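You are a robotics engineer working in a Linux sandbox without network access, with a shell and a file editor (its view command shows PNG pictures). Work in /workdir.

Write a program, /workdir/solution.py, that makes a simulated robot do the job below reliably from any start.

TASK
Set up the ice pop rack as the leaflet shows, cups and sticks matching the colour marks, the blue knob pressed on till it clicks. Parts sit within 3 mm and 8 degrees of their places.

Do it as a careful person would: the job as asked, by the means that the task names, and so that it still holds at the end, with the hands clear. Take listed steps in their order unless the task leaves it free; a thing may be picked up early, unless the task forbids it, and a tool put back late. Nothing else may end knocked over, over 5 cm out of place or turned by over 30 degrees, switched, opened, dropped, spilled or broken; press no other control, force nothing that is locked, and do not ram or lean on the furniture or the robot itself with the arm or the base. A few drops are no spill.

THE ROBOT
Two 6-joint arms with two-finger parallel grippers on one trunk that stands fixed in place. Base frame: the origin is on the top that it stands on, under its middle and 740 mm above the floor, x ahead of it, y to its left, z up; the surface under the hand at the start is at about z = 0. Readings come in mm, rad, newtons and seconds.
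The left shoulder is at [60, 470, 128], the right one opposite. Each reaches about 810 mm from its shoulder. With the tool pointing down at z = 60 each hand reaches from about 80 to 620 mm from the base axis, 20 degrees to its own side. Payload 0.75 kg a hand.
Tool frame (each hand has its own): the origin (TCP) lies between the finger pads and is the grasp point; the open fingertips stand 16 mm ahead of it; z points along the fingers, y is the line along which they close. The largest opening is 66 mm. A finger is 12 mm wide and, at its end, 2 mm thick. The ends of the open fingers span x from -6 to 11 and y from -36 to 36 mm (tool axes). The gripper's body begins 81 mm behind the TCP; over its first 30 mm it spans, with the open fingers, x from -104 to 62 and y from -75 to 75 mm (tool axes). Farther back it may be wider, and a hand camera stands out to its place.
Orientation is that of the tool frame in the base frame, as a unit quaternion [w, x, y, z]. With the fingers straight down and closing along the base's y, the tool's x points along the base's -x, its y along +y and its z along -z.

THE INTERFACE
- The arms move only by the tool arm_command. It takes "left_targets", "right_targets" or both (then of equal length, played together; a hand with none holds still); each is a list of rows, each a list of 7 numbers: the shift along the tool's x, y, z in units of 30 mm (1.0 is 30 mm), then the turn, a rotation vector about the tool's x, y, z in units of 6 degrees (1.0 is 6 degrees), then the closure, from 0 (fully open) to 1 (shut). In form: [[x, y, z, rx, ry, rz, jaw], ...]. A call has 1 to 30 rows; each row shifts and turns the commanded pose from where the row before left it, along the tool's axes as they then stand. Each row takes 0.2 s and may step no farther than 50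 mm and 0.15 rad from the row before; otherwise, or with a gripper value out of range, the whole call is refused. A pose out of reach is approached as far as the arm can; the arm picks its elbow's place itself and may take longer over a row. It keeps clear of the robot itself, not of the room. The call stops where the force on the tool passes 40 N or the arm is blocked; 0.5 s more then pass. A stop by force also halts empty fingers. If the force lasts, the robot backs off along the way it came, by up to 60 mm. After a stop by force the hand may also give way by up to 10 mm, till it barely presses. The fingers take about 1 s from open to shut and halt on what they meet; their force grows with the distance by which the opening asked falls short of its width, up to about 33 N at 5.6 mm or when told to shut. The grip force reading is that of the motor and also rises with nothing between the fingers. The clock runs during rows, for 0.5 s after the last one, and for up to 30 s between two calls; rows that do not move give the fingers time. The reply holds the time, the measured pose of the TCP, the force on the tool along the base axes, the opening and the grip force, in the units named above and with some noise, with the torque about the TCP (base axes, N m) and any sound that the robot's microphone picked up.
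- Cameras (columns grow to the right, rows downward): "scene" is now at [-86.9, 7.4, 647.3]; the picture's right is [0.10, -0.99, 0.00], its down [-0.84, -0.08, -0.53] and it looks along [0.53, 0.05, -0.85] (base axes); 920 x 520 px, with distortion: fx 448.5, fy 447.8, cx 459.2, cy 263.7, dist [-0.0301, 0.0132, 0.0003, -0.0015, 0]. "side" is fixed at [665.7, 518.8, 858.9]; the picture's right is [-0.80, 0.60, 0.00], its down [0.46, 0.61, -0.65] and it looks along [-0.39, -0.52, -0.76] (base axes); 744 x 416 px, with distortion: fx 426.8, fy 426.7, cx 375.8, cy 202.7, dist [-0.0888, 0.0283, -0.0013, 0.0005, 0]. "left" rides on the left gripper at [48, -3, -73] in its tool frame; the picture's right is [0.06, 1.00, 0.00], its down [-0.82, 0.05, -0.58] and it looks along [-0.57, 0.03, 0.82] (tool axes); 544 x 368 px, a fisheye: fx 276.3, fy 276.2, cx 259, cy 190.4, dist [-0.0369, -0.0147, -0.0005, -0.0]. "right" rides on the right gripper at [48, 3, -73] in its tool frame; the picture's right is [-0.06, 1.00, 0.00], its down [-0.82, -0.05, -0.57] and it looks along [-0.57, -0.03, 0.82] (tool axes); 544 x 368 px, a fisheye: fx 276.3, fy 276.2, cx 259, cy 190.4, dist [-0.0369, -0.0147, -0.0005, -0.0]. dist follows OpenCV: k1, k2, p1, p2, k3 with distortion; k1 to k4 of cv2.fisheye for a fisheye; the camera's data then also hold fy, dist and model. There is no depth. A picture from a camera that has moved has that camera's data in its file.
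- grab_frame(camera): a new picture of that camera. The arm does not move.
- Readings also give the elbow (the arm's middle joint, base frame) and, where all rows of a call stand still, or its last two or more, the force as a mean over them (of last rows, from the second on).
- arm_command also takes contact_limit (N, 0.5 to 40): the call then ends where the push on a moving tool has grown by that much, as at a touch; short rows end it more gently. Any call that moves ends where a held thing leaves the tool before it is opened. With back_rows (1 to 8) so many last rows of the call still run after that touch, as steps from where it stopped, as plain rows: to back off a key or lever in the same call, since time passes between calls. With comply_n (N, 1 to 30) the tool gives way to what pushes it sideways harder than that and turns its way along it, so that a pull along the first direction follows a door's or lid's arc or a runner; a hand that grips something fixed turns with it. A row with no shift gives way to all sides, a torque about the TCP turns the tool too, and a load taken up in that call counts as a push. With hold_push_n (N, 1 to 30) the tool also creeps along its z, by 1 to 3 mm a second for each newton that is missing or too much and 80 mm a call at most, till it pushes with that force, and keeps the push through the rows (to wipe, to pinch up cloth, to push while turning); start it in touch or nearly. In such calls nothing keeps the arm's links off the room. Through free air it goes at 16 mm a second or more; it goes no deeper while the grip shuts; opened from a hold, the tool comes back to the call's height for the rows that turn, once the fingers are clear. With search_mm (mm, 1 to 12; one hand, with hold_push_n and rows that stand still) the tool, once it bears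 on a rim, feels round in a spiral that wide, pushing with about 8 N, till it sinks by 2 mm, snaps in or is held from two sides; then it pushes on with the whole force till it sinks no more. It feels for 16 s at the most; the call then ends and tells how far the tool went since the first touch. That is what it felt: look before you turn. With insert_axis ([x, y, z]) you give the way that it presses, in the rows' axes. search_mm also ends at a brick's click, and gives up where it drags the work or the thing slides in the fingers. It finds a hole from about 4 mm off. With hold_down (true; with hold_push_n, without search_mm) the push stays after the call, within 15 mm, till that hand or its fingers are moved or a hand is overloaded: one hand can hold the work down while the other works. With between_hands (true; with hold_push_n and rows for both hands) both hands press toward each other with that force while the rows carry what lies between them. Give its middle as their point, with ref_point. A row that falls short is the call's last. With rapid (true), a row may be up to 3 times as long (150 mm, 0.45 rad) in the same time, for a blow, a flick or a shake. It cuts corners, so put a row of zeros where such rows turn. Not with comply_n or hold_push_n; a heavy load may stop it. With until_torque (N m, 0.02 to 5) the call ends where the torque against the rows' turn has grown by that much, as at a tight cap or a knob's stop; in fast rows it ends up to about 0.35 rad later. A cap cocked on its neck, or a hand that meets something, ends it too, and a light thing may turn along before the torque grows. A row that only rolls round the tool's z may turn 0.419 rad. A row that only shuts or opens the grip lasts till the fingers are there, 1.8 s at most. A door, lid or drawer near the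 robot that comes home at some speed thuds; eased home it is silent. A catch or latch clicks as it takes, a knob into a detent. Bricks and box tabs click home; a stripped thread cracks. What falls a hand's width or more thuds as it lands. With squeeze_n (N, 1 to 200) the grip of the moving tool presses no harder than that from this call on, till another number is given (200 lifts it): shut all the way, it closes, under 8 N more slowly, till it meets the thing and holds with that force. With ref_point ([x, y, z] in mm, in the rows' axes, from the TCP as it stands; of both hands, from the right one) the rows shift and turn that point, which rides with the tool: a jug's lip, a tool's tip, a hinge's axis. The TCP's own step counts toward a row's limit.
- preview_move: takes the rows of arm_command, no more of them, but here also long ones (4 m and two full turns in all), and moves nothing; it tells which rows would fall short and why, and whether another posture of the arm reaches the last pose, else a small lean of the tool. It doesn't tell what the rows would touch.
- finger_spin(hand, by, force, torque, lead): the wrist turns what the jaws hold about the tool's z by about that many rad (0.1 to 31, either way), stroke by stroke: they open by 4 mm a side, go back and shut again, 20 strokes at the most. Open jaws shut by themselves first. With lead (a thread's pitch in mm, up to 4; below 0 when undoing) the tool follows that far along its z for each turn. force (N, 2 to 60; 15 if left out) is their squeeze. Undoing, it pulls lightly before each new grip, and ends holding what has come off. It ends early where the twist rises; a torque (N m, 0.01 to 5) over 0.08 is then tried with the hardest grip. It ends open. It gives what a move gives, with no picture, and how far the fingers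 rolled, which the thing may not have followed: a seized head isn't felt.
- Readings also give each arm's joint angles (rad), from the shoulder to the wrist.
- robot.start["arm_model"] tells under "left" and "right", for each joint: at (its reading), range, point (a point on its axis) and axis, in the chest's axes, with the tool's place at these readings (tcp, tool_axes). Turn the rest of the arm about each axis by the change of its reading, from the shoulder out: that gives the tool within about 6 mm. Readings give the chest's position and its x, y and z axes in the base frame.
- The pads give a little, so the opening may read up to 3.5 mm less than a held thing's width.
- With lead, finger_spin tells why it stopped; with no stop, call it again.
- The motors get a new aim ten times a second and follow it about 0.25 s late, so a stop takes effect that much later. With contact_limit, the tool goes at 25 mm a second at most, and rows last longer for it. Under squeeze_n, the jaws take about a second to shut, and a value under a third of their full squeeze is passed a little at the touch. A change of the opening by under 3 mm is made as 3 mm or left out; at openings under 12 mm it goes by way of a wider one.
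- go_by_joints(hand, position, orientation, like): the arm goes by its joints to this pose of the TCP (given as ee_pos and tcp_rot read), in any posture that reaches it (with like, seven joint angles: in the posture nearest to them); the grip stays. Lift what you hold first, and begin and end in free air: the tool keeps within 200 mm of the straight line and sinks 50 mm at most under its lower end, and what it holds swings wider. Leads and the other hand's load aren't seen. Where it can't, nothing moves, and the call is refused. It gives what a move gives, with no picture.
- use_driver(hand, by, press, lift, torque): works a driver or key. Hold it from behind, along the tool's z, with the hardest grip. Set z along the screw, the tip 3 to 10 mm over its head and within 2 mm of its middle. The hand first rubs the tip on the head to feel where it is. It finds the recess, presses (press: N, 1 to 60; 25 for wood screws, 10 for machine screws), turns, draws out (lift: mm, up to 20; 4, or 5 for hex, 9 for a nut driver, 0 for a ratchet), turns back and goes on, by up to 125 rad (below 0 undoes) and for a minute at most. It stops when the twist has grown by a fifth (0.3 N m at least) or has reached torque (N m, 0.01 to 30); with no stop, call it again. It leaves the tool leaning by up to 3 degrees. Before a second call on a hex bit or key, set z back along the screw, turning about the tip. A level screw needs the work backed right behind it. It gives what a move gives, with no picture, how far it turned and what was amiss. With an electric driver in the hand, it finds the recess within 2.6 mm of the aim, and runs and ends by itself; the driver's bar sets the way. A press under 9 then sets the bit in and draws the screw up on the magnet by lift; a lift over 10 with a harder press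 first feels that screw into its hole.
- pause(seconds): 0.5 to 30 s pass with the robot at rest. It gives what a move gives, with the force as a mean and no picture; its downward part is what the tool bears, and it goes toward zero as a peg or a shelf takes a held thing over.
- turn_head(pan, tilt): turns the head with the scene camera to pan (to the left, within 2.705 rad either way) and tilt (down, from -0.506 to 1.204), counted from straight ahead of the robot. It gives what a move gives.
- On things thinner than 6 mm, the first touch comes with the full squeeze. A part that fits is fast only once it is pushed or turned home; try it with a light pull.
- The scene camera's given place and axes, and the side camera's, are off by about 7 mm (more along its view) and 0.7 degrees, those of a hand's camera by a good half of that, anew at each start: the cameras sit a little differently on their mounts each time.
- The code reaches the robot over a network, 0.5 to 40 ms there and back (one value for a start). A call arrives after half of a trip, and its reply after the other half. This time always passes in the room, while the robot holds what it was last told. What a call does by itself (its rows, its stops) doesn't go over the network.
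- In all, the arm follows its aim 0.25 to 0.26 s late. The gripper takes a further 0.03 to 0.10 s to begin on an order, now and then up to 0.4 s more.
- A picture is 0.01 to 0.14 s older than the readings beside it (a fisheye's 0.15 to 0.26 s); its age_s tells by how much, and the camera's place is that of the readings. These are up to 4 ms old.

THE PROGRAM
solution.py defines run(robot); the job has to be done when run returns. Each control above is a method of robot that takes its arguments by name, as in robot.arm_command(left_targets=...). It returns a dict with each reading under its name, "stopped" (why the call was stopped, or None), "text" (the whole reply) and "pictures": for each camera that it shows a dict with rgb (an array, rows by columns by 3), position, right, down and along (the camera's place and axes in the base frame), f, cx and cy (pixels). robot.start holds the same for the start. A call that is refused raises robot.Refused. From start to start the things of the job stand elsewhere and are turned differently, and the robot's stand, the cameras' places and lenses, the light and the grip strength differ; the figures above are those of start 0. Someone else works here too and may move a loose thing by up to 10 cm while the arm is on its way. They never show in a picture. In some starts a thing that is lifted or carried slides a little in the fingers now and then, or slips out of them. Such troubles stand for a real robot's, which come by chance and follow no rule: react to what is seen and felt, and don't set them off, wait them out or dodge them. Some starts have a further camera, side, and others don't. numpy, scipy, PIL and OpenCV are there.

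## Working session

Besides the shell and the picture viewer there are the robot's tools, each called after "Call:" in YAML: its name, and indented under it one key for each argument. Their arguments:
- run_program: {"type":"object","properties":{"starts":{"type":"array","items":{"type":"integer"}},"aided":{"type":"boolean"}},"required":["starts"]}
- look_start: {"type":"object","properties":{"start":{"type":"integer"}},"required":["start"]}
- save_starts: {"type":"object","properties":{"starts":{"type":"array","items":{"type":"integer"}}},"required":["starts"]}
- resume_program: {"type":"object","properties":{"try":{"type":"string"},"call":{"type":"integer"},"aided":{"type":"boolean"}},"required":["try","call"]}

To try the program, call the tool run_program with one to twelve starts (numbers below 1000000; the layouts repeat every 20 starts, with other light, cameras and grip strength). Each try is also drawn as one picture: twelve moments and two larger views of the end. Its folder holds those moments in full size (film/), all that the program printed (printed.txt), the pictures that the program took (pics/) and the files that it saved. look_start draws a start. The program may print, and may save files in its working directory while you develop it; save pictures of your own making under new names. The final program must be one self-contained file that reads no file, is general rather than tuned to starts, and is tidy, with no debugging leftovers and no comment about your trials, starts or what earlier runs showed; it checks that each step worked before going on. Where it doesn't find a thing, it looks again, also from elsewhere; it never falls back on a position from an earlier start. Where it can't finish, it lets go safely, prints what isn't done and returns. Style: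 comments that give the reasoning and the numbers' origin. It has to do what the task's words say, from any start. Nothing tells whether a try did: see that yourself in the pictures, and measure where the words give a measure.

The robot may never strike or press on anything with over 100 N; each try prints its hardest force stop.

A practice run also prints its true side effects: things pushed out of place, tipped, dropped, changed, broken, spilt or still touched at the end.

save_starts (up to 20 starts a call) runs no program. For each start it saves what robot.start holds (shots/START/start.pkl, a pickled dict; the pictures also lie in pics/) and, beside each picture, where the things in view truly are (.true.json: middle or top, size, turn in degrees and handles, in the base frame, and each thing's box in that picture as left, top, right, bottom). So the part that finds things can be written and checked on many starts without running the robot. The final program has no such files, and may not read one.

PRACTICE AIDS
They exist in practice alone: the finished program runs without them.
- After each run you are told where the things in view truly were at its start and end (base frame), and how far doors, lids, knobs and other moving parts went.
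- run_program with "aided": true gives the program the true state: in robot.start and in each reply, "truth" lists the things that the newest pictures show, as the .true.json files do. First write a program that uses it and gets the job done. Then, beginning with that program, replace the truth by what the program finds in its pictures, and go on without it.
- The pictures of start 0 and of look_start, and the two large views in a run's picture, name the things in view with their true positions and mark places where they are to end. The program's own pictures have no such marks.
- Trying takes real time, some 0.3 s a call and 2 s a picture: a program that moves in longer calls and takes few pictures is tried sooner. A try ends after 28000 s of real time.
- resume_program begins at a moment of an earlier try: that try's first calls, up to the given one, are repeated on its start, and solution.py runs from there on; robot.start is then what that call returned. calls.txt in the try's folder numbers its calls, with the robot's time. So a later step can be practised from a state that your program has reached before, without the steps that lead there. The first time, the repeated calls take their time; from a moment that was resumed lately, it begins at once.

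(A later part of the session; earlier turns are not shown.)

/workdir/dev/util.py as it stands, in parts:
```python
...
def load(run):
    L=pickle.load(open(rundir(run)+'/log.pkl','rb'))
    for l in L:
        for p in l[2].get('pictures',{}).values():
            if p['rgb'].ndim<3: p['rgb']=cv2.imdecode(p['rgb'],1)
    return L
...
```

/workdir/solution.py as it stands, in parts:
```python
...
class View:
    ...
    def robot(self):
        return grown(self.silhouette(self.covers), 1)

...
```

```bash
cd /workdir; sed -n 320,530p runs/019_start40/notes.txt | cut -c1-150; ls runs/019_start40/ | tr '\n' ' '
```

```text
[297 478s] ===== the red stick [ 395.35 -324.45   47.99] 108 [('right', 24, 20, 0.9)]
[299 483s] hover [ 397.49 -322.87   49.36] tilt 0
[299 483s] seen off by [-2.29 -0.54 -0.2  -0.05 -0.56  0.71]
[301 486s] near [ 396.88 -322.43   48.83] tilt 0
[301 486s] seen off by [ 0.43 -0.61 -0.53  0.01 -0.04 -0.71]
[303 489s] feel 7.00 7.19 20.25 [-0.25  2.72 -6.68] [2.3, -1.1, 5.8]
[304 490s] feel 14.00 14.10 20.25 [ -0.62   5.83 -12.86] [2.2, -0.3, 5.1]
[305 491s] feel 20.15 20.13 20.25 [ -1.44   8.02 -18.43] [1.6, -0.2, 5.8]
[305 491s] at grasp [-0.64 -0.22 -0.15  0.11 -0.27 -0.53]
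[306 492s] width 22.80 [ 0.02 -1.21  1.07 -0.07 -0.31 -0.47]
[309 499s] grip [ 0.85 -0.05 -1.83  0.45 -0.73  0.35] 0.69 0.69
[309 499s] holder [-1.58  0.64  1.45  0.02  0.01  0.02] 0.88 [0.44 0.68 1.29]
[309 499s] aside [0. 0.]
[312 502s] grip [ 0.08  0.02 -0.16  0.04 -0.14 -0.02] 0.69 0.69
[312 502s] holder [-1.71  0.22  1.37  0.02  0.03 -0.01] 0.88 [0.42 0.69 1.26]
[312 502s] error [-0.18 -0.6  -0.08 -0.32  0.11 -0.14]
[318 508s] grip [ 0.11  0.01 -0.27  0.01 -0.02  0.01] 0.67 0.67
[318 508s] holder [-2.01 -0.01  1.55  0.09  0.02  0.02] 0.88 [0.42 0.69 1.26]
[318 508s] error [ 0.24 -0.33  0.52 -0.29 -0.05 -0.22]
[319 509s] feel 9.00 6.72 17.40 [ 0.8   2.44 -6.72] [1.6, 3.1, 5.7]
[320 510s] feel 13.00 9.12 17.40 [ 0.98  2.74 -9.12] [-6.7, -11.3, 1.0]
[321 511s] feel 17.00 9.20 17.40 [ 1.2   3.22 -9.2 ] [-6.4, -11.0, 2.8]
[322 512s] feel 21.00 9.24 17.40 [ 1.54  4.36 -9.24] [-9.3, -16.0, 1.1]
[322 512s] held back [-1.14 -5.18 56.15] [-9.3, -16.0, 1.1]
[323 512s] grip [-0.13  0.11  0.05 -0.24  0.51 -0.71] 0.65 0.65
[323 512s] holder [-1.68 -0.03  1.57  0.07  0.01  0.  ] 0.87 [0.41 0.66 1.21]
[324 513s] aside [0. 0.]
[326 515s] grip [ 0.06 -0.1   0.2   0.07 -0.11  0.46] 0.68 0.69
[326 515s] holder [-1.24 -0.11  1.48  0.05  0.01 -0.04] 0.88 [0.42 0.7  1.26]
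[326 515s] error [ 0.24 -0.19 -0.28 -0.35  0.09  0.66]
[327 516s] feel 9.00 10.08 18.21 [  1.21   1.43 -10.08] [-10.3, -16.8, -6.0]
[328 517s] feel 13.00 10.28 18.21 [  1.41   1.83 -10.28] [-10.6, -16.4, -1.4]
[329 518s] feel 17.00 10.05 18.21 [  1.73   2.62 -10.05] [-11.1, -19.1, -2.9]
[330 519s] feel 21.00 10.18 18.21 [  2.09   3.24 -10.18] [6.8, 10.1, 16.1]
[330 519s] held back [-1.62 -3.27 56.04] [6.8, 10.1, 16.1]
[331 519s] grip [ 0.11 -0.   -0.48  0.17 -0.6   0.33] 0.63 0.64
[331 519s] holder [-1.29  0.57  1.62  0.07 -0.    0.01] 0.77 [0.41 0.68 1.22]
[332 521s] aside [0. 0.]
[335 523s] grip [ 0.02 -0.08  0.18 -0.06  0.44  0.12] 0.64 0.65
[335 523s] holder [-1.86  0.36  1.47  0.02  0.06 -0.07] 0.87 [0.42 0.69 1.26]
[335 523s] error [-1.39  0.53  0.22  0.31 -0.07 -0.08]
[336 525s] feel 9.00 6.58 17.70 [ 0.56  0.7  -6.58] [-6.0, -10.9, -1.7]
[337 526s] feel 13.00 10.63 17.70 [  0.76   0.79 -10.63] [-6.8, -10.5, -2.1]
[338 527s] feel 17.00 14.01 17.70 [  1.15   0.8  -14.01] [-5.7, -11.0, -1.1]
[339 528s] feel 20.69 18.61 17.70 [  0.93   1.18 -18.61] [-6.8, -12.4, -2.3]
[339 528s] dipped [-1.5   0.82 47.18] [-6.8, -12.4, -2.3]
[340 529s] feel 12.00 10.83 39.18 [ -0.56   0.29 -10.81] [10.6, 17.5, 1.9]
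[341 530s] feel 24.00 22.88 39.18 [ -1.8    0.06 -22.82] [14.6, 21.9, 4.1]
[342 532s] feel 36.00 31.80 39.18 [ -1.23   0.76 -31.78] [12.5, 19.3, 3.2]
[343 533s] feel 43.37 41.74 39.18 [ -2.35   0.41 -41.67] [14.5, 22.1, 2.4]
[343 533s] down [ 0.41 -0.36  5.46] [14.5, 22.1, 2.4]
[344 534s] feel 4.00 1.84 5.50 [ 0.13  0.03 -1.85] [12.9, 21.3, 1.5]
[345 535s] feel 7.66 4.45 5.50 [ 0.45  0.08 -4.47] [11.1, 20.5, 2.6]
[346 536s] feel 8.71 4.46 5.50 [ 0.64  0.09 -4.47] [10.3, 18.5, 2.7]
[347 537s] feel 9.75 5.01 5.50 [ 1.13 -0.1  -4.97] [10.1, 18.6, 2.3]
[347 537s] down [-0.8  -1.03  0.46] [10.1, 18.6, 2.3]
[350 540s] holder [-1.56  0.56  1.76  0.12  0.01  0.01] 0.93 [0.52 0.3  0.83]
[350 540s] share 0.90
[350 540s] check the red stick [ 0.59  1.9  -1.2 ] 0.80 2.19 0.48
[350 540s] ===== the yellow stick [ 382.3  -269.42   48.08] 70 [('right', 24, 10, 0.6)]
[352 545s] hover [ 382.37 -273.33   49.21] tilt 0
[352 545s] seen off by [ 0.92 -2.24 -0.64  1.12 -0.03  0.16]
[354 548s] near [ 381.55 -274.31   48.34] tilt 0
[354 548s] seen off by [ 0.99  0.71 -0.88  0.01 -0.09 -0.3 ]
[356 550s] feel 7.00 6.02 19.85 [ 0.25  1.43 -5.9 ] [1.9, -0.4, 4.5]
[357 552s] feel 14.00 12.16 19.85 [ -1.04   3.49 -11.73] [2.7, 0.4, 6.0]
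[358 553s] feel 21.00 19.60 19.85 [ -1.5    3.52 -19.23] [1.3, 1.0, 6.2]
[358 553s] at grasp [ 0.14 -0.66 -0.35 -0.21 -0.09  0.05]
[359 554s] width 22.80 [ 0.5  -1.35 -0.06 -0.14  0.01  0.05]
[362 561s] grip [-0.71 -0.09 -1.41 -0.19 -0.19 -0.63] 0.62 0.62
[362 561s] holder [-1.44  0.72  0.95  0.    0.02 -0.08] 0.90 [0.42 0.35 0.87]
[362 561s] aside [0. 0.]
[370 569s] grip [ 0.01  0.05  0.06  0.07 -0.04  0.26] 0.61 0.61
[370 569s] holder [-1.54  0.88  0.91  0.01 -0.   -0.05] 0.91 [0.41 0.33 0.81]
[370 569s] error [ 0.1   0.23 -0.83 -0.13  0.29  0.07]
[371 571s] feel 9.00 9.65 18.78 [ 1.16  1.22 -9.65] [-5.0, -11.1, -1.5]
[372 572s] feel 13.00 10.55 18.78 [  1.74   1.85 -10.55] [-5.4, -9.5, 0.9]
[373 573s] feel 17.00 10.55 18.78 [  1.74   2.04 -10.55] [-10.0, -17.6, -1.1]
[374 574s] feel 21.00 10.55 18.78 [  1.92   2.65 -10.55] [-3.7, -5.5, 6.9]
[374 574s] held back [-1.76 -2.2  56.24] [-3.7, -5.5, 6.9]
[375 574s] grip [ 0.16 -0.01 -0.56  0.07 -0.33  0.23] 0.62 0.62
[375 574s] holder [-1.21  1.09  0.93  0.05 -0.03 -0.11] 0.89 [0.4  0.32 0.79]
[376 575s] aside [0. 0.]
[378 576s] grip [-0.12  0.06  0.54  0.08  0.33 -0.03] 0.61 0.61
[378 576s] holder [-1.67  0.65  1.14  0.05  0.01 -0.03] 0.90 [0.41 0.33 0.8 ]
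[378 576s] error [ 0.01 -0.68  0.26  0.38  0.06  0.41]
[381 579s] grip [-0.04 -0.08 -0.03 -0.19 -0.07 -0.25] 0.60 0.60
[381 579s] holder [-1.46  0.99  0.8   0.01  0.01 -0.07] 0.90 [0.41 0.33 0.81]
[381 579s] error [ 0.16  0.33 -0.7   0.13  0.13 -0.56]
[382 580s] feel 9.00 8.96 18.65 [ 1.35  1.73 -8.96] [-5.3, -8.1, -1.6]
[383 582s] feel 13.00 10.25 18.65 [  1.05   1.64 -10.25] [-7.9, -14.7, -1.8]
[384 583s] feel 17.00 10.28 18.65 [  1.24   1.84 -10.28] [-5.6, -9.5, 2.9]
[385 584s] feel 21.00 10.35 18.65 [  1.15   1.94 -10.35] [-11.3, -17.6, 0.3]
[385 584s] held back [-1.08 -1.49 56.31] [-11.3, -17.6, 0.3]
[386 584s] grip [ 0.16  0.06 -0.62  0.19 -0.47  0.26] 0.59 0.59
[386 584s] holder [-1.38  0.64  0.82  0.04  0.    0.04] 0.90 [0.4  0.32 0.78]
[387 585s] aside [0.  0.5]
[395 593s] grip [ 0.3  -0.08 -0.77 -0.28  0.37 -0.4 ] 0.60 0.61
[395 593s] holder [-1.67  1.11  0.93  0.04  0.01 -0.02] 0.90 [0.41 0.33 0.79]
[395 593s] error [-0.14 -0.59  0.3   0.53 -0.29 -0.32]
[396 594s] feel 9.00 7.97 17.63 [ 0.37  0.92 -7.97] [-10.0, -15.9, 1.0]
[397 596s] feel 13.00 8.05 17.63 [ 0.37  1.11 -8.05] [-11.9, -19.3, -4.1]
[398 597s] feel 17.00 8.05 17.63 [ 0.47  1.21 -8.05] [-1.3, -1.4, 9.1]
[399 598s] feel 21.00 8.06 17.63 [ 0.76  1.41 -8.06] [-7.4, -10.9, 7.0]
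[399 598s] held back [-0.54 -0.96 57.63] [-7.4, -10.9, 7.0]
[400 598s] grip [-0.14  0.04  0.43  0.12 -1.1   0.08] 0.60 0.60
[400 598s] holder [-1.07  0.75  1.2   0.07  0.01 -0.1 ] 0.89 [0.4  0.32 0.73]
[401 599s] aside [0.  0.5]
[409 607s] grip [ 0.56 -0.14 -1.48 -0.28  1.75  0.06] 0.61 0.62
[409 607s] holder [-1.46  0.93  1.25  0.09 -0.01  0.09] 0.90 [0.41 0.34 0.9 ]
[409 607s] error [-0.12  3.32 -1.23  1.56 -0.02  0.02]
[416 614s] grip [-0.59  0.12  2.    0.37 -0.56  0.2 ] 0.60 0.60
[416 614s] holder [-1.39  1.12  1.16  0.06 -0.01 -0.08] 0.91 [0.4  0.33 0.77]
[416 614s] error [ 0.86 -2.86  0.85  0.72  0.24  0.12]
[421 619s] grip [-0.49  0.06  0.81  0.05  0.36 -0.07] 0.60 0.60
[421 619s] holder [-2.28  0.62  1.08  0.03  0.03 -0.01] 0.90 [0.41 0.34 0.81]
[421 619s] error [-1.45 -0.54 -1.49  0.75  0.5   0.12]
[422 621s] feel 9.00 5.58 19.44 [ 1.25  1.84 -5.58] [-2.1, -3.7, 2.4]
[423 622s] feel 13.00 11.73 19.44 [  1.63   2.44 -11.73] [-12.9, -19.7, -6.6]
[424 623s] feel 17.00 11.55 19.44 [  1.82   2.85 -11.55] [7.7, 14.5, 17.7]
[424 623s] held back [-3.09 -2.55 55.91] [7.7, 14.5, 17.7]
[425 623s] grip [ 0.51 -0.12 -1.32 -0.16 -0.68  0.1 ] 0.59 0.60
[425 623s] holder [-1.23  0.88  0.97  0.05 -0.02 -0.18] 0.90 [0.4  0.32 0.76]
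[426 624s] aside [0.  0.5]
[434 632s] grip [-0.   -0.01  0.44  0.06  0.24  0.23] 0.60 0.60
[434 632s] holder [-1.54  0.81  0.86  0.01  0.02  0.09] 0.91 [0.41 0.33 0.81]
[434 632s] error [ 1.71 -0.12 -1.53 -0.04  0.36  0.38]
[438 636s] grip [ 0.03  0.02 -0.14  0.05 -0.22 -0.11] 0.61 0.62
[438 636s] holder [-1.34  0.88  0.6   0.02 -0.   -0.08] 0.90 [0.41 0.33 0.8 ]
[438 636s] error [-0.09 -0.21 -0.25  0.    0.33 -0.04]
[439 637s] feel 9.00 8.57 18.18 [-0.59 -0.61 -8.57] [-7.8, -13.2, -4.4]
[440 638s] feel 13.00 9.17 18.18 [-0.21  0.   -9.17] [5.1, 10.9, 14.0]
[440 638s] held back [ 0.6   0.72 57.04] [5.1, 10.9, 14.0]
[441 638s] grip [-0.31  0.08  0.71  0.08  1.05 -0.13] 0.60 0.61
[441 638s] holder [-1.33  0.95  0.52  0.04 -0.01 -0.15] 0.90 [0.42 0.33 0.84]
[442 640s] aside [0. 0.]
[446 643s] grip [-0.12  0.    0.07  0.   -0.49 -0.09] 0.61 0.61
[446 643s] holder [-1.98 -0.56  0.82  0.03  0.01  0.07] 0.91 [0.41 0.33 0.79]
[446 643s] error [-0.5  -2.14 -0.38 -0.73  0.13  0.11]
[448 645s] grip [-0.09  0.05  0.14  0.03  0.05 -0.09] 0.61 0.61
[448 645s] holder [-1.92 -0.81  0.96  0.04  0.    0.01] 0.89 [0.41 0.33 0.8 ]
[448 645s] error [-0.47 -0.6   0.28 -0.5   0.03 -0.37]
[450 646s] grip [ 0.17 -0.06 -0.23 -0.08 -0.14  0.07] 0.61 0.61
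[450 646s] holder [-2.08 -0.7   0.8   0.01  0.02 -0.05] 0.91 [0.41 0.33 0.8 ]
[450 646s] error [-0.17  0.04 -0.57 -0.68 -0.07 -0.06]
[451 648s] feel 9.00 5.57 18.51 [ 0.58  0.51 -5.57] [2.3, 4.4, 5.9]
[452 649s] feel 13.00 8.47 18.51 [ 0.37  0.91 -8.47] [1.5, 3.1, 5.2]
[453 650s] feel 17.00 15.00 18.51 [  0.28   0.89 -15.  ] [-7.3, -11.7, -2.3]
[454 651s] feel 20.52 17.28 18.51 [  1.06   1.51 -17.28] [1.2, 0.7, 4.0]
[455 652s] feel 21.76 22.95 18.51 [  1.15   1.82 -22.95] [4.2, 6.4, 5.8]
[455 652s] dipped [-0.07  0.42 43.64] [4.2, 6.4, 5.8]
[456 653s] feel 12.00 12.00 35.63 [ -0.24   0.45 -11.99] [10.6, 15.1, 2.5]
[457 654s] feel 24.00 24.14 35.63 [ -0.29   1.45 -24.14] [14.1, 22.8, 2.8]
[458 655s] feel 35.49 34.48 35.63 [ -0.98   2.13 -34.46] [11.6, 18.9, 3.0]
[459 657s] feel 36.64 34.49 35.63 [ -1.08   2.13 -34.47] [12.5, 18.7, 2.7]
[460 658s] feel 37.79 35.36 35.63 [ -1.17   2.43 -35.34] [12.4, 19.2, 4.0]
[460 658s] down [ 0.32 -2.33  8.28] [12.4, 19.2, 4.0]
[461 659s] feel 4.00 0.49 8.61 [ 0.47  0.12 -0.53] [10.9, 18.5, 4.3]
[462 660s] feel 8.00 5.96 8.61 [ 0.07 -0.66 -6.  ] [10.6, 20.3, 2.1]
[463 661s] feel 10.66 7.35 8.61 [-0.06 -1.12 -7.32] [12.0, 19.8, 4.1]
[464 662s] feel 11.92 7.40 8.61 [-0.06 -1.32 -7.32] [8.3, 14.8, 2.4]
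[465 663s] feel 13.13 7.35 8.61 [ 0.03 -1.42 -7.25] [11.6, 19.2, 3.6]
[466 664s] feel 14.39 7.40 8.61 [ 0.01 -1.51 -7.27] [9.8, 19.4, 4.5]
[467 666s] feel 15.60 7.62 8.61 [ 0.28 -1.49 -7.49] [11.6, 19.8, 5.8]
[468 667s] feel 16.60 7.58 8.61 [ 0.19 -1.69 -7.39] [5.6, 9.4, 1.0]
[471 670s] holder [-1.45  0.54  1.44  0.38 -0.06  0.05] 0.91 [0.55 0.2  0.97]
[471 670s] share 0.78
[471 670s] check the yellow stick [-0.89 -0.15 -0.24] 0.93 0.10 0.76
[471 670s] ===== the green stick [ 259.24 -279.67   49.38] 32 [('right', 24, 10, 0.2)]
[473 674s] hover [ 259.93 -281.03   48.49] tilt 0
[473 674s] seen off by [ 0.86  0.25 -1.86  0.39 -0.17 -0.53]
[475 676s] near [ 260.19 -281.14   47.7 ] tilt 0
[475 676s] seen off by [-0.24  0.14 -0.79 -0.03  0.02  0.26]
[479 681s] feel 7.00 6.90 19.34 [ 0.4   2.47 -6.6 ] [1.4, -1.4, 6.3]
[480 682s] feel 14.00 14.47 19.34 [ -0.45   3.76 -14.03] [1.1, 0.4, 6.2]
[481 684s] feel 18.87 19.14 19.34 [ -1.31   4.26 -18.63] [2.1, 0.0, 6.4]
[481 684s] at grasp [ 0.11 -0.85 -0.35 -0.27 -0.18  0.12]
[482 685s] width 22.80 [ 0.53 -1.13  0.34 -0.19 -0.27  0.27]
[485 692s] grip [-0.46 -0.11 -0.85  0.37 -0.36  0.  ] 0.63 0.64
[485 692s] holder [-1.27  0.86  0.84 -0.01 -0.02 -0.  ] 0.85 [0.44 0.67 1.43]
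[485 692s] aside [0. 0.]
[487 693s] grip [ 0.23  0.   -0.72  0.02 -0.13  0.07] 0.71 0.71
[487 693s] holder [-1.41  0.26  1.14  0.27 -0.05  0.06] 0.85 [0.43 0.4  1.21]
[487 693s] error [ 0.1  -0.6   1.98  0.49 -0.24  0.05]
[491 697s] grip [-0.08 -0.03  0.27 -0.01  0.19  0.13] 0.70 0.70
[491 697s] holder [-1.07  0.68  0.84 -0.03 -0.02 -0.  ] 0.83 [0.43 0.69 1.42]
[491 697s] error [ 0.09  0.17 -0.04 -0.11  0.08  0.2 ]
[492 698s] feel 9.00 9.87 17.98 [ 0.84  1.44 -9.87] [-2.5, -5.2, 1.4]
[493 699s] feel 13.00 13.24 17.98 [  1.04   1.65 -13.24] [-2.3, -3.4, 1.4]
[494 700s] feel 17.00 18.52 17.98 [  1.12   2.05 -18.52] [-0.9, -1.9, 2.3]
[494 700s] dipped [-0.21 -0.7  47.51] [-0.9, -1.9, 2.3]
[495 702s] feel 12.00 9.71 39.52 [ 0.12  0.48 -9.73] [11.5, 15.8, 4.1]
[496 703s] feel 24.00 24.88 39.52 [  1.31   0.6  -24.91] [1.5, 1.8, 5.8]
[497 704s] feel 36.00 36.36 39.52 [  1.83   0.19 -36.39] [1.1, 1.8, 4.8]
[498 705s] feel 39.15 40.78 39.52 [  1.39   0.31 -40.81] [1.6, 3.0, 4.4]
[498 705s] down [-1.74 -1.27  6.69] [1.6, 3.0, 4.4]
[499 706s] feel 4.00 0.85 7.00 [-0.02  0.12 -0.9 ] [10.4, 13.8, 2.2]
[500 707s] feel 8.00 6.17 7.00 [-0.87 -0.04 -6.22] [12.7, 14.7, 2.5]
[501 708s] feel 9.00 6.20 7.00 [-0.98 -0.03 -6.23] [12.0, 14.8, 2.6]
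[502 710s] feel 10.00 6.37 7.00 [-1.39 -0.33 -6.25] [11.4, 16.0, 3.1]
[503 711s] feel 11.00 6.48 7.00 [-1.79 -0.43 -6.25] [7.5, 8.8, 0.4]
[504 712s] feel 12.00 6.38 7.00 [-1.89 -0.22 -6.15] [9.4, 11.5, 2.5]
[505 713s] feel 13.00 6.51 7.00 [-1.9  -0.41 -6.25] [5.9, 8.6, 2.7]
[505 713s] down [-0.24 -1.76  0.41] [5.9, 8.6, 2.7]
[508 716s] holder [-1.39  0.4   0.96  0.    0.    0.  ] 0.00 [2.5 2.5 1.5]
[508 716s] share 0.79
[508 716s] check the green stick [ 0.07  0.2  -0.05] 0.15 0.15 0.13
[508 716s] ===== the yellow stick [ 263.66 -333.08   48.82] -32 [('right', 24, 10, 0.3)]
[510 720s] hover [ 265.78 -330.4    48.66] tilt 0
[510 720s] seen off by [-2.03 -2.6   0.41  0.23  0.11 -0.98]
[512 722s] near [ 265.77 -329.92   48.3 ] tilt 0
calls.txt film film.png log.pkl notes.txt pics printed.txt solution.py states.pkl v0011_cal.jpg v0018_cal.jpg v0018_survey.jpg v0021_hover.jpg v0023_near.jpg v0031_aim.jpg v0033_aim.jpg v0045_check.jpg v0047_hover.jpg v0049_near.jpg v0058_aim.jpg v0061_aim.jpg v0078_check.jpg v0080_hover.jpg v0082_near.jpg v0092_aim.jpg v0095_aim.jpg v0111_check.jpg v0113_hover.jpg v0115_near.jpg v0125_aim.jpg v0127_aim.jpg v0140_check.jpg v0144_hover.jpg v0146_near.jpg v0155_aim.jpg v0159_aim.jpg v0174_check.jpg v0177_hover.jpg v0179_near.jpg v0196_hover.jpg v0198_near.jpg v0208_aim.jpg v0210_aim.jpg v0223_check.jpg v0225_hover.jpg v0227_near.jpg v0235_aim.jpg v0240_aim.jpg v0245_aim.jpg v0248_aim.jpg v0253_aim.jpg v0256_aim.jpg v0271_hover.jpg v0273_near.jpg v0281_aim.jpg v0284_aim.jpg v0297_check.jpg v0299_hover.jpg v0301_near.jpg v0309_aim.jpg v0312_aim.jpg v0318_aim.jpg v0323_aim.jpg v0326_aim.jpg v0331_aim.jpg v0335_aim.jpg v0350_check.jpg v0352_hover.jpg v0354_near.jpg v0362_aim.jpg v0370_aim.jpg v0375_aim.jpg v0378_aim.jpg v0381_aim.jpg v0386_aim.jpg v0395_aim.jpg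 v0400_aim.jpg v0409_aim.jpg v0416_aim.jpg v0421_aim.jpg v0425_aim.jpg v0434_aim.jpg v0438_aim.jpg v0441_aim.jpg v0446_aim.jpg v0448_aim.jpg v0450_aim.jpg v0471_check.jpg v0473_hover.jpg v0475_near.jpg v0485_aim.jpg v0487_aim.jpg v0491_aim.jpg v0508_check.jpg v0510_hover.jpg v0512_near.jpg v0520_aim.jpg v0527_aim.jpg v0532_aim.jpg v0537_aim.jpg v0542_aim.jpg v0549_aim.jpg v0552_aim.jpg v0568_check.jpg v0570_hover.jpg v0572_near.jpg v0580_aim.jpg v0582_aim.jpg v0586_aim.jpg v0595_aim.jpg v0599_aim.jpg v0612_check.jpg v0614_hover.jpg v0616_near.jpg v0624_aim.jpg v0632_aim.jpg v0644_check.jpg v0646_survey.jpg 
```

```bash
cd /workdir; cat dev/sh.py; dev/py sh.py 19/40 350 520 5 0.35
```

```text
# python dev/sh.py RUN/START from to [cols scale]  -> /tmp/a.png with the overlays of those calls
import sys;from util import *
a,b=map(int,sys.argv[2:4]);cols=int(sys.argv[4]) if len(sys.argv)>4 else 3;sc=float(sys.argv[5]) if len(sys.argv)>5 else 1.5/cols
fs=[f for f in sorted(glob.glob(rundir(sys.argv[1])+'/v*.jpg')) if a<=int(f.split('/')[-1][1:5])<=b]
sheet([cv2.resize(cv2.imread(f)[...,::-1],(1088,736)) for f in fs],cols,scale=sc,labels=[f.split('/')[-1] for f in fs])
```

View /tmp/a.png

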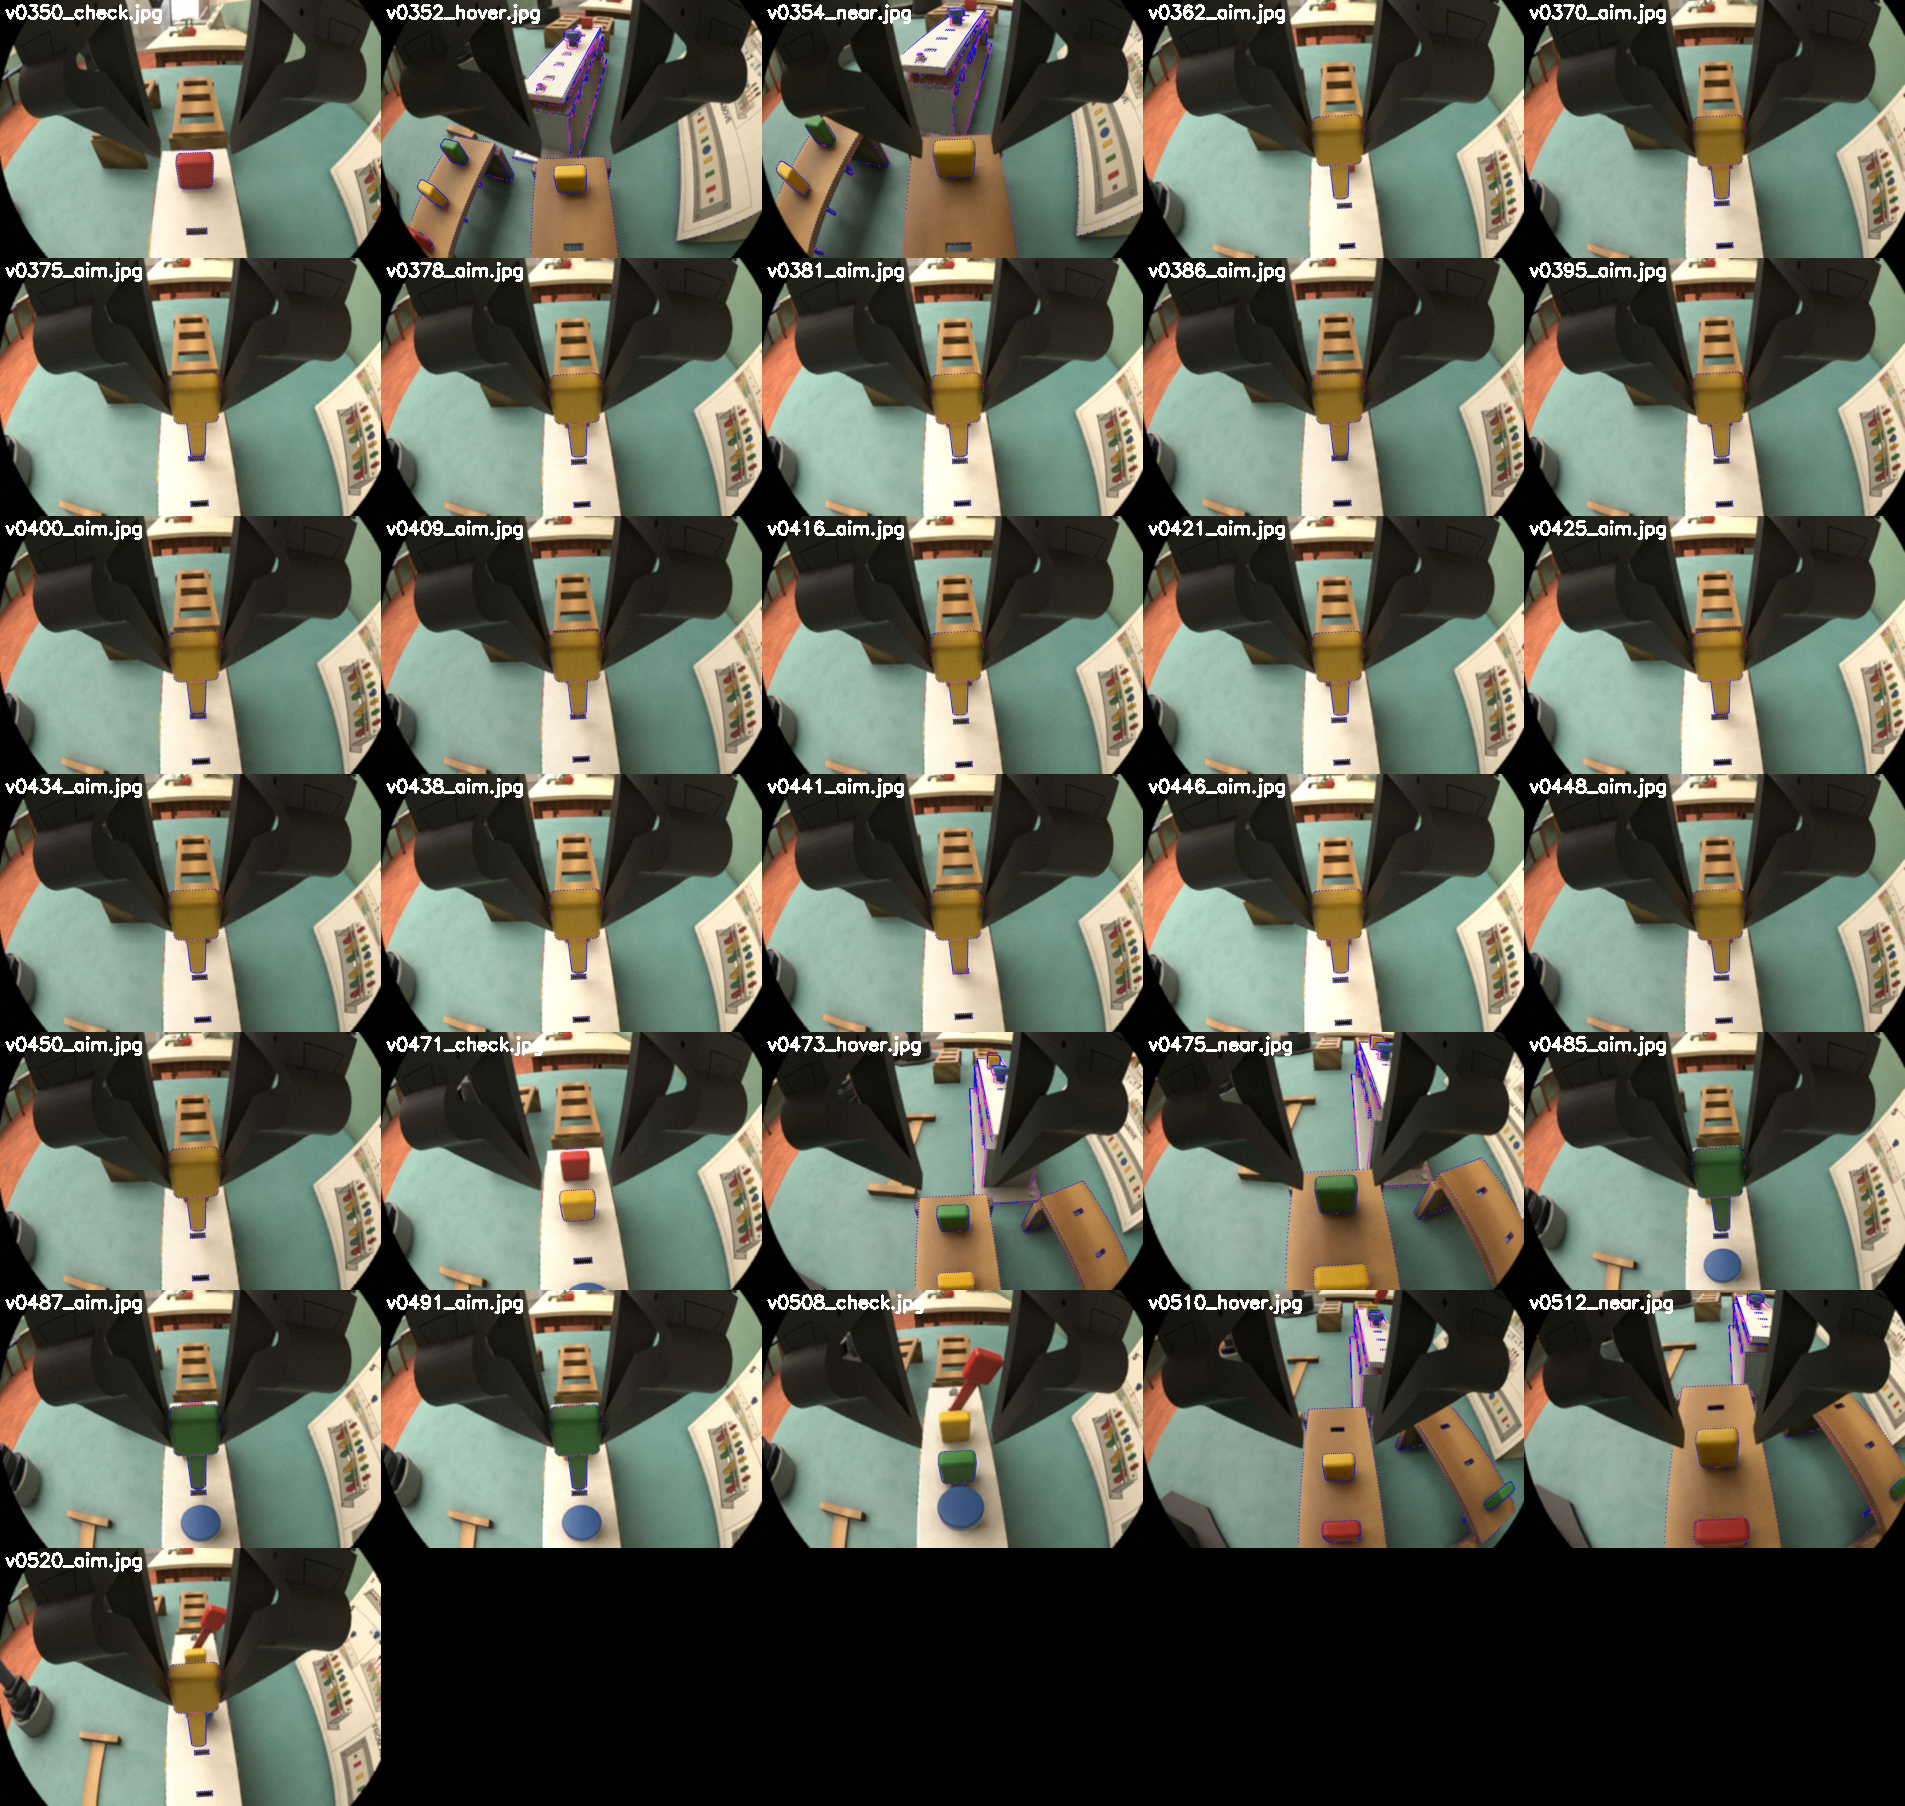

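```bash
cd /workdir; sed -n 488,512p runs/019_start40/calls.txt | cut -c1-200; cat > dev/_t.py <<'E'
import pickle
L=pickle.load(open('/workdir/runs/019_start40/log.pkl','rb'))
calls=[(n,k) for n,k,r,_ in L[492:509] if n=='arm_command']
for i in range(490,510):
    n,k,r,_=L[i]; print(i,n,r.get('time_s'),r.get('right_ee_pos'),r.get('right_width'),r.get('right_contact_force'),r.get('heard'))
open('/workdir/solution.py','w').write(f'''
CALLS={calls!r}
def run(robot):
    for n,k in CALLS:
        r=getattr(robot,n)(**k)
        g=robot.grab_frame(camera='scene')
        tr=g['truth']['things'] if isinstance(g['truth'],dict) else g['truth']
        print(r['time_s'],r['right_ee_pos'],r['right_width'],[(t['name'][:5],t['centre'],t.get('tilt')) for t in tr if (t['name'].endswith('stick') and t['centre'][1]>-40) or 'guide' in t['name']])
''')
E
dev/py _t.py; grep -h review runs/01[69]*/notes.txt | awk '{print $NF}' | sort -n | head -8
```

```text
488 694.7 s arm_command
489 695.8 s arm_command
490 696.9 s arm_command
491 697.0 s grab_frame
492 698.3 s arm_command
493 699.4 s arm_command
494 700.5 s arm_command
495 701.6 s arm_command
496 702.8 s arm_command
497 703.9 s arm_command
498 705.0 s arm_command
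499 706.1 s arm_command
500 707.3 s arm_command
501 708.4 s arm_command
502 709.5 s arm_command
503 710.6 s arm_command
504 711.8 s arm_command
505 712.9 s arm_command
506 713.8 s arm_command
507 715.9 s arm_command
508 715.9 s grab_frame
509 719.8 s arm_command
510 719.8 s grab_frame
511 722.3 s arm_command
512 722.3 s grab_frame
490 arm_command 696.9 [327.7, -14.7, 183.4] 22.8 [-0.1, 0.2, 3.4] None
491 grab_frame None None None None None
492 arm_command 698.3 [328.6, -13.3, 173.5] 22.8 [-2.5, -5.2, 1.4] None
493 arm_command 699.4 [328.8, -13.1, 170.1] 22.8 [-2.3, -3.4, 1.4] None
494 arm_command 700.5 [328.9, -12.7, 164.8] 22.8 [-0.9, -1.9, 2.3] None
495 arm_command 701.6 [329.1, -12.3, 155.1] 22.8 [11.5, 15.8, 4.1] None
496 arm_command 702.8 [330.4, -12.3, 139.9] 22.8 [1.5, 1.8, 5.8] None
497 arm_command 703.9 [331.0, -12.8, 128.4] 22.8 [1.1, 1.8, 4.8] None
498 arm_command 705.0 [330.6, -12.7, 124.0] 22.8 [1.6, 3.0, 4.4] None
499 arm_command 706.1 [330.6, -12.6, 123.1] 22.8 [10.4, 13.8, 2.2] None
500 arm_command 707.3 [329.8, -12.8, 117.8] 22.8 [12.7, 14.7, 2.5] None
501 arm_command 708.4 [329.7, -12.8, 117.8] 22.8 [12.0, 14.8, 2.6] None
502 arm_command 709.5 [329.3, -13.1, 117.8] 22.8 [11.4, 16.0, 3.1] None
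503 arm_command 710.6 [328.9, -13.2, 117.8] 22.8 [7.5, 8.8, 0.4] None
504 arm_command 711.8 [328.8, -13.0, 117.9] 22.8 [9.4, 11.5, 2.5] None
505 arm_command 712.9 [328.8, -13.2, 117.8] 22.8 [5.9, 8.6, 2.7] None
506 arm_command 713.8 [328.1, -12.4, 117.8] 37.8 [8.4, 10.3, 3.6] None
507 arm_command 715.9 [328.7, -18.6, 160.7] 37.8 [-0.2, -0.3, -7.3] None
508 grab_frame None None None None None
509 arm_command 719.8 [269.3, -335.5, 144.8] 37.8 [8.6, 5.0, 3.2] None
0.30955917
0.8284615
0.87993336
0.9031131
0.90689135
0.95063114
0.95072067
0.955773
```

Call:
resume_program:
  try: "019_start40"
  call: 491
  aided: true

```text
start 40: the program ran to its end; ended at 716 s after 32 calls; force stops 0; side effects: none; picture: runs/020_start40/film.png
truly, at the start (base frame, mm): red ice pop cup middle [451.0, 313.0, 37.0], turned -137.0 degrees; red ice pop stick middle [272.0, -384.0, 48.0], turned -85.0 degrees; yellow ice pop cup middle [302.0, 429.0, 37.0], turned -114.0 degrees; yellow ice pop stick middle [386.0, -274.0, 48.0], turned -74.0 degrees; green ice pop cup middle [188.0, 78.0, 37.0], turned -176.0 degrees; green ice pop stick middle [264.0, -280.0, 48.0], turned -85.0 degrees; yellow ice pop cup middle [441.0, 155.0, 37.0], turned -13.0 degrees; yellow ice pop stick middle [268.0, -332.0, 48.0], turned -85.0 degrees; green ice pop cup middle [75.0, 130.0, 37.0], turned 174.0 degrees; green ice pop stick middle [415.0, -374.0, 48.0], turned -74.0 degrees; red ice pop cup middle [426.0, -13.0, 37.0], turned 140.0 degrees; red ice pop stick middle [401.0, -324.0, 48.0], turned -74.0 degrees; stick guide middle [174.0, -119.0, 18.0], turned -91.0 degrees; lock knob middle [406.0, -128.0, 13.0], turned -142.0 degrees; cup rest middle [335.0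, 255.0, 33.0], turned -90.0 degrees; stick rest middle [268.0, -332.0, 31.0], turned -85.0 degrees
truly, at the end (base frame, mm): red ice pop cup middle [330.0, 58.0, 49.0], turned 90.0 degrees; red ice pop stick middle [273.0, -381.0, 48.0], turned -86.0 degrees; yellow ice pop cup middle [331.0, 19.0, 49.0], turned 90.0 degrees; yellow ice pop stick middle [329.0, 20.0, 80.0], turned -90.0 degrees; green ice pop cup middle [329.0, -121.0, 49.0], turned 89.0 degrees; green ice pop stick middle [329.0, -18.0, 80.0], turned -89.0 degrees; yellow ice pop cup middle [330.0, -83.0, 49.0], turned -90.0 degrees; yellow ice pop stick middle [269.0, -330.0, 48.0], turned -86.0 degrees; green ice pop cup middle [331.0, -19.0, 49.0], turned 90.0 degrees; green ice pop stick middle [415.0, -373.0, 48.0], turned -74.0 degrees; red ice pop cup middle [330.0, -159.0, 49.0], turned 90.0 degrees; red ice pop stick middle [329.0, 58.0, 80.0], turned -89.0 degrees; stick guide middle [329.0, -50.0, 90.0], turned -90.0 degrees; lock knob middle [330.0, -50.0, 108.0], turned 106.0 degrees; wooden rest middle [175.0, -119.0, 7.0], turned -92.0 degrees; cup rest middle [220.0, 255.0, 33.0], turned -90.0 degrees
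tick', [330.0, -49.0, 90.0], 0)]
700.6 [329.0, -12.6, 163.6] 22.8 [('yello', [329.0, 20.0, 80.0], 0), ('green', [330.0, -17.0, 126.0], 0), ('red i', [329.0, 59.0, 80.0], 0), ('stick', [330.0, -49.0, 90.0], 0)]
701.7 [329.8, -12.3, 153.4] 22.8 [('yello', [329.0, 20.0, 80.0], 0), ('green', [331.0, -16.0, 116.0], 0), ('red i', [329.0, 59.0, 80.0], 0), ('stick', [330.0, -49.0, 90.0], 0)]
702.9 [330.7, -12.4, 140.0] 22.8 [('yello', [330.0, 20.0, 80.0], 0), ('green', [332.0, -16.0, 102.0], 0), ('red i', [330.0, 59.0, 80.0], 0), ('stick', [331.0, -49.0, 90.0], 0)]
704.0 [330.9, -12.7, 128.6] 22.8 [('yello', [330.0, 20.0, 80.0], 0), ('green', [332.0, -16.0, 91.0], 0), ('red i', [330.0, 59.0, 80.0], 0), ('stick', [331.0, -49.0, 90.0], 0)]
705.1 [330.6, -13.2, 123.5] 22.8 [('yello', [330.0, 20.0, 80.0], 0), ('green', [331.0, -17.0, 86.0], 0), ('red i', [330.0, 59.0, 80.0], 0), ('stick', [331.0, -49.0, 90.0], 0)]
706.3 [330.6, -12.6, 122.9] 22.8 [('yello', [330.0, 20.0, 80.0], 0), ('green', [332.0, -16.0, 85.0], 0), ('red i', [330.0, 59.0, 80.0], 0), ('stick', [331.0, -49.0, 90.0], 0)]
707.4 [329.9, -12.8, 118.0] 22.8 [('yello', [330.0, 20.0, 80.0], 0), ('green', [331.0, -16.0, 80.0], 0), ('red i', [330.0, 59.0, 80.0], 0), ('stick', [331.0, -49.0, 90.0], 0)]
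708.6 [329.0, -12.8, 119.5] 23.6 [('yello', [329.0, 20.0, 80.0], 0), ('green', [329.0, -19.0, 86.0], 7), ('red i', [329.0, 58.0, 80.0], 0), ('stick', [330.0, -51.0, 90.0], 0)]
709.7 [329.1, -13.0, 118.6] 23.6 [('yello', [329.0, 20.0, 80.0], 0), ('green', [328.0, -19.0, 85.0], 7), ('red i', [329.0, 58.0, 80.0], 0), ('stick', [329.0, -51.0, 90.0], 0)]
710.9 [329.0, -13.0, 118.6] 23.6 [('yello', [329.0, 20.0, 80.0], 0), ('green', [328.0, -19.0, 85.0], 7), ('red i', [329.0, 58.0, 80.0], 0), ('stick', [329.0, -51.0, 90.0], 0)]
712.0 [328.9, -12.9, 117.4] 23.6 [('yello', [329.0, 20.0, 80.0], 0), ('green', [328.0, -19.0, 83.0], 7), ('red i', [329.0, 58.0, 80.0], 0), ('stick', [329.0, -50.0, 90.0], 0)]
713.1 [328.6, -13.0, 116.7] 23.6 [('yello', [329.0, 20.0, 80.0], 0), ('green', [328.0, -19.0, 83.0], 7), ('red i', [329.0, 58.0, 80.0], 0), ('stick', [329.0, -50.0, 90.0], 0)]
714.1 [327.7, -12.7, 117.0] 37.5 [('yello', [329.0, 20.0, 80.0], 0), ('green', [329.0, -18.0, 80.0], 0), ('red i', [329.0, 58.0, 80.0], 0), ('stick', [329.0, -50.0, 90.0], 0)]
716.2 [328.3, -18.8, 160.7] 37.5 [('yello', [329.0, 20.0, 80.0], 0), ('green', [329.0, -18.0, 80.0], 0), ('red i', [329.0, 58.0, 80.0], 0), ('stick', [329.0, -50.0, 90.0], 0)]
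```

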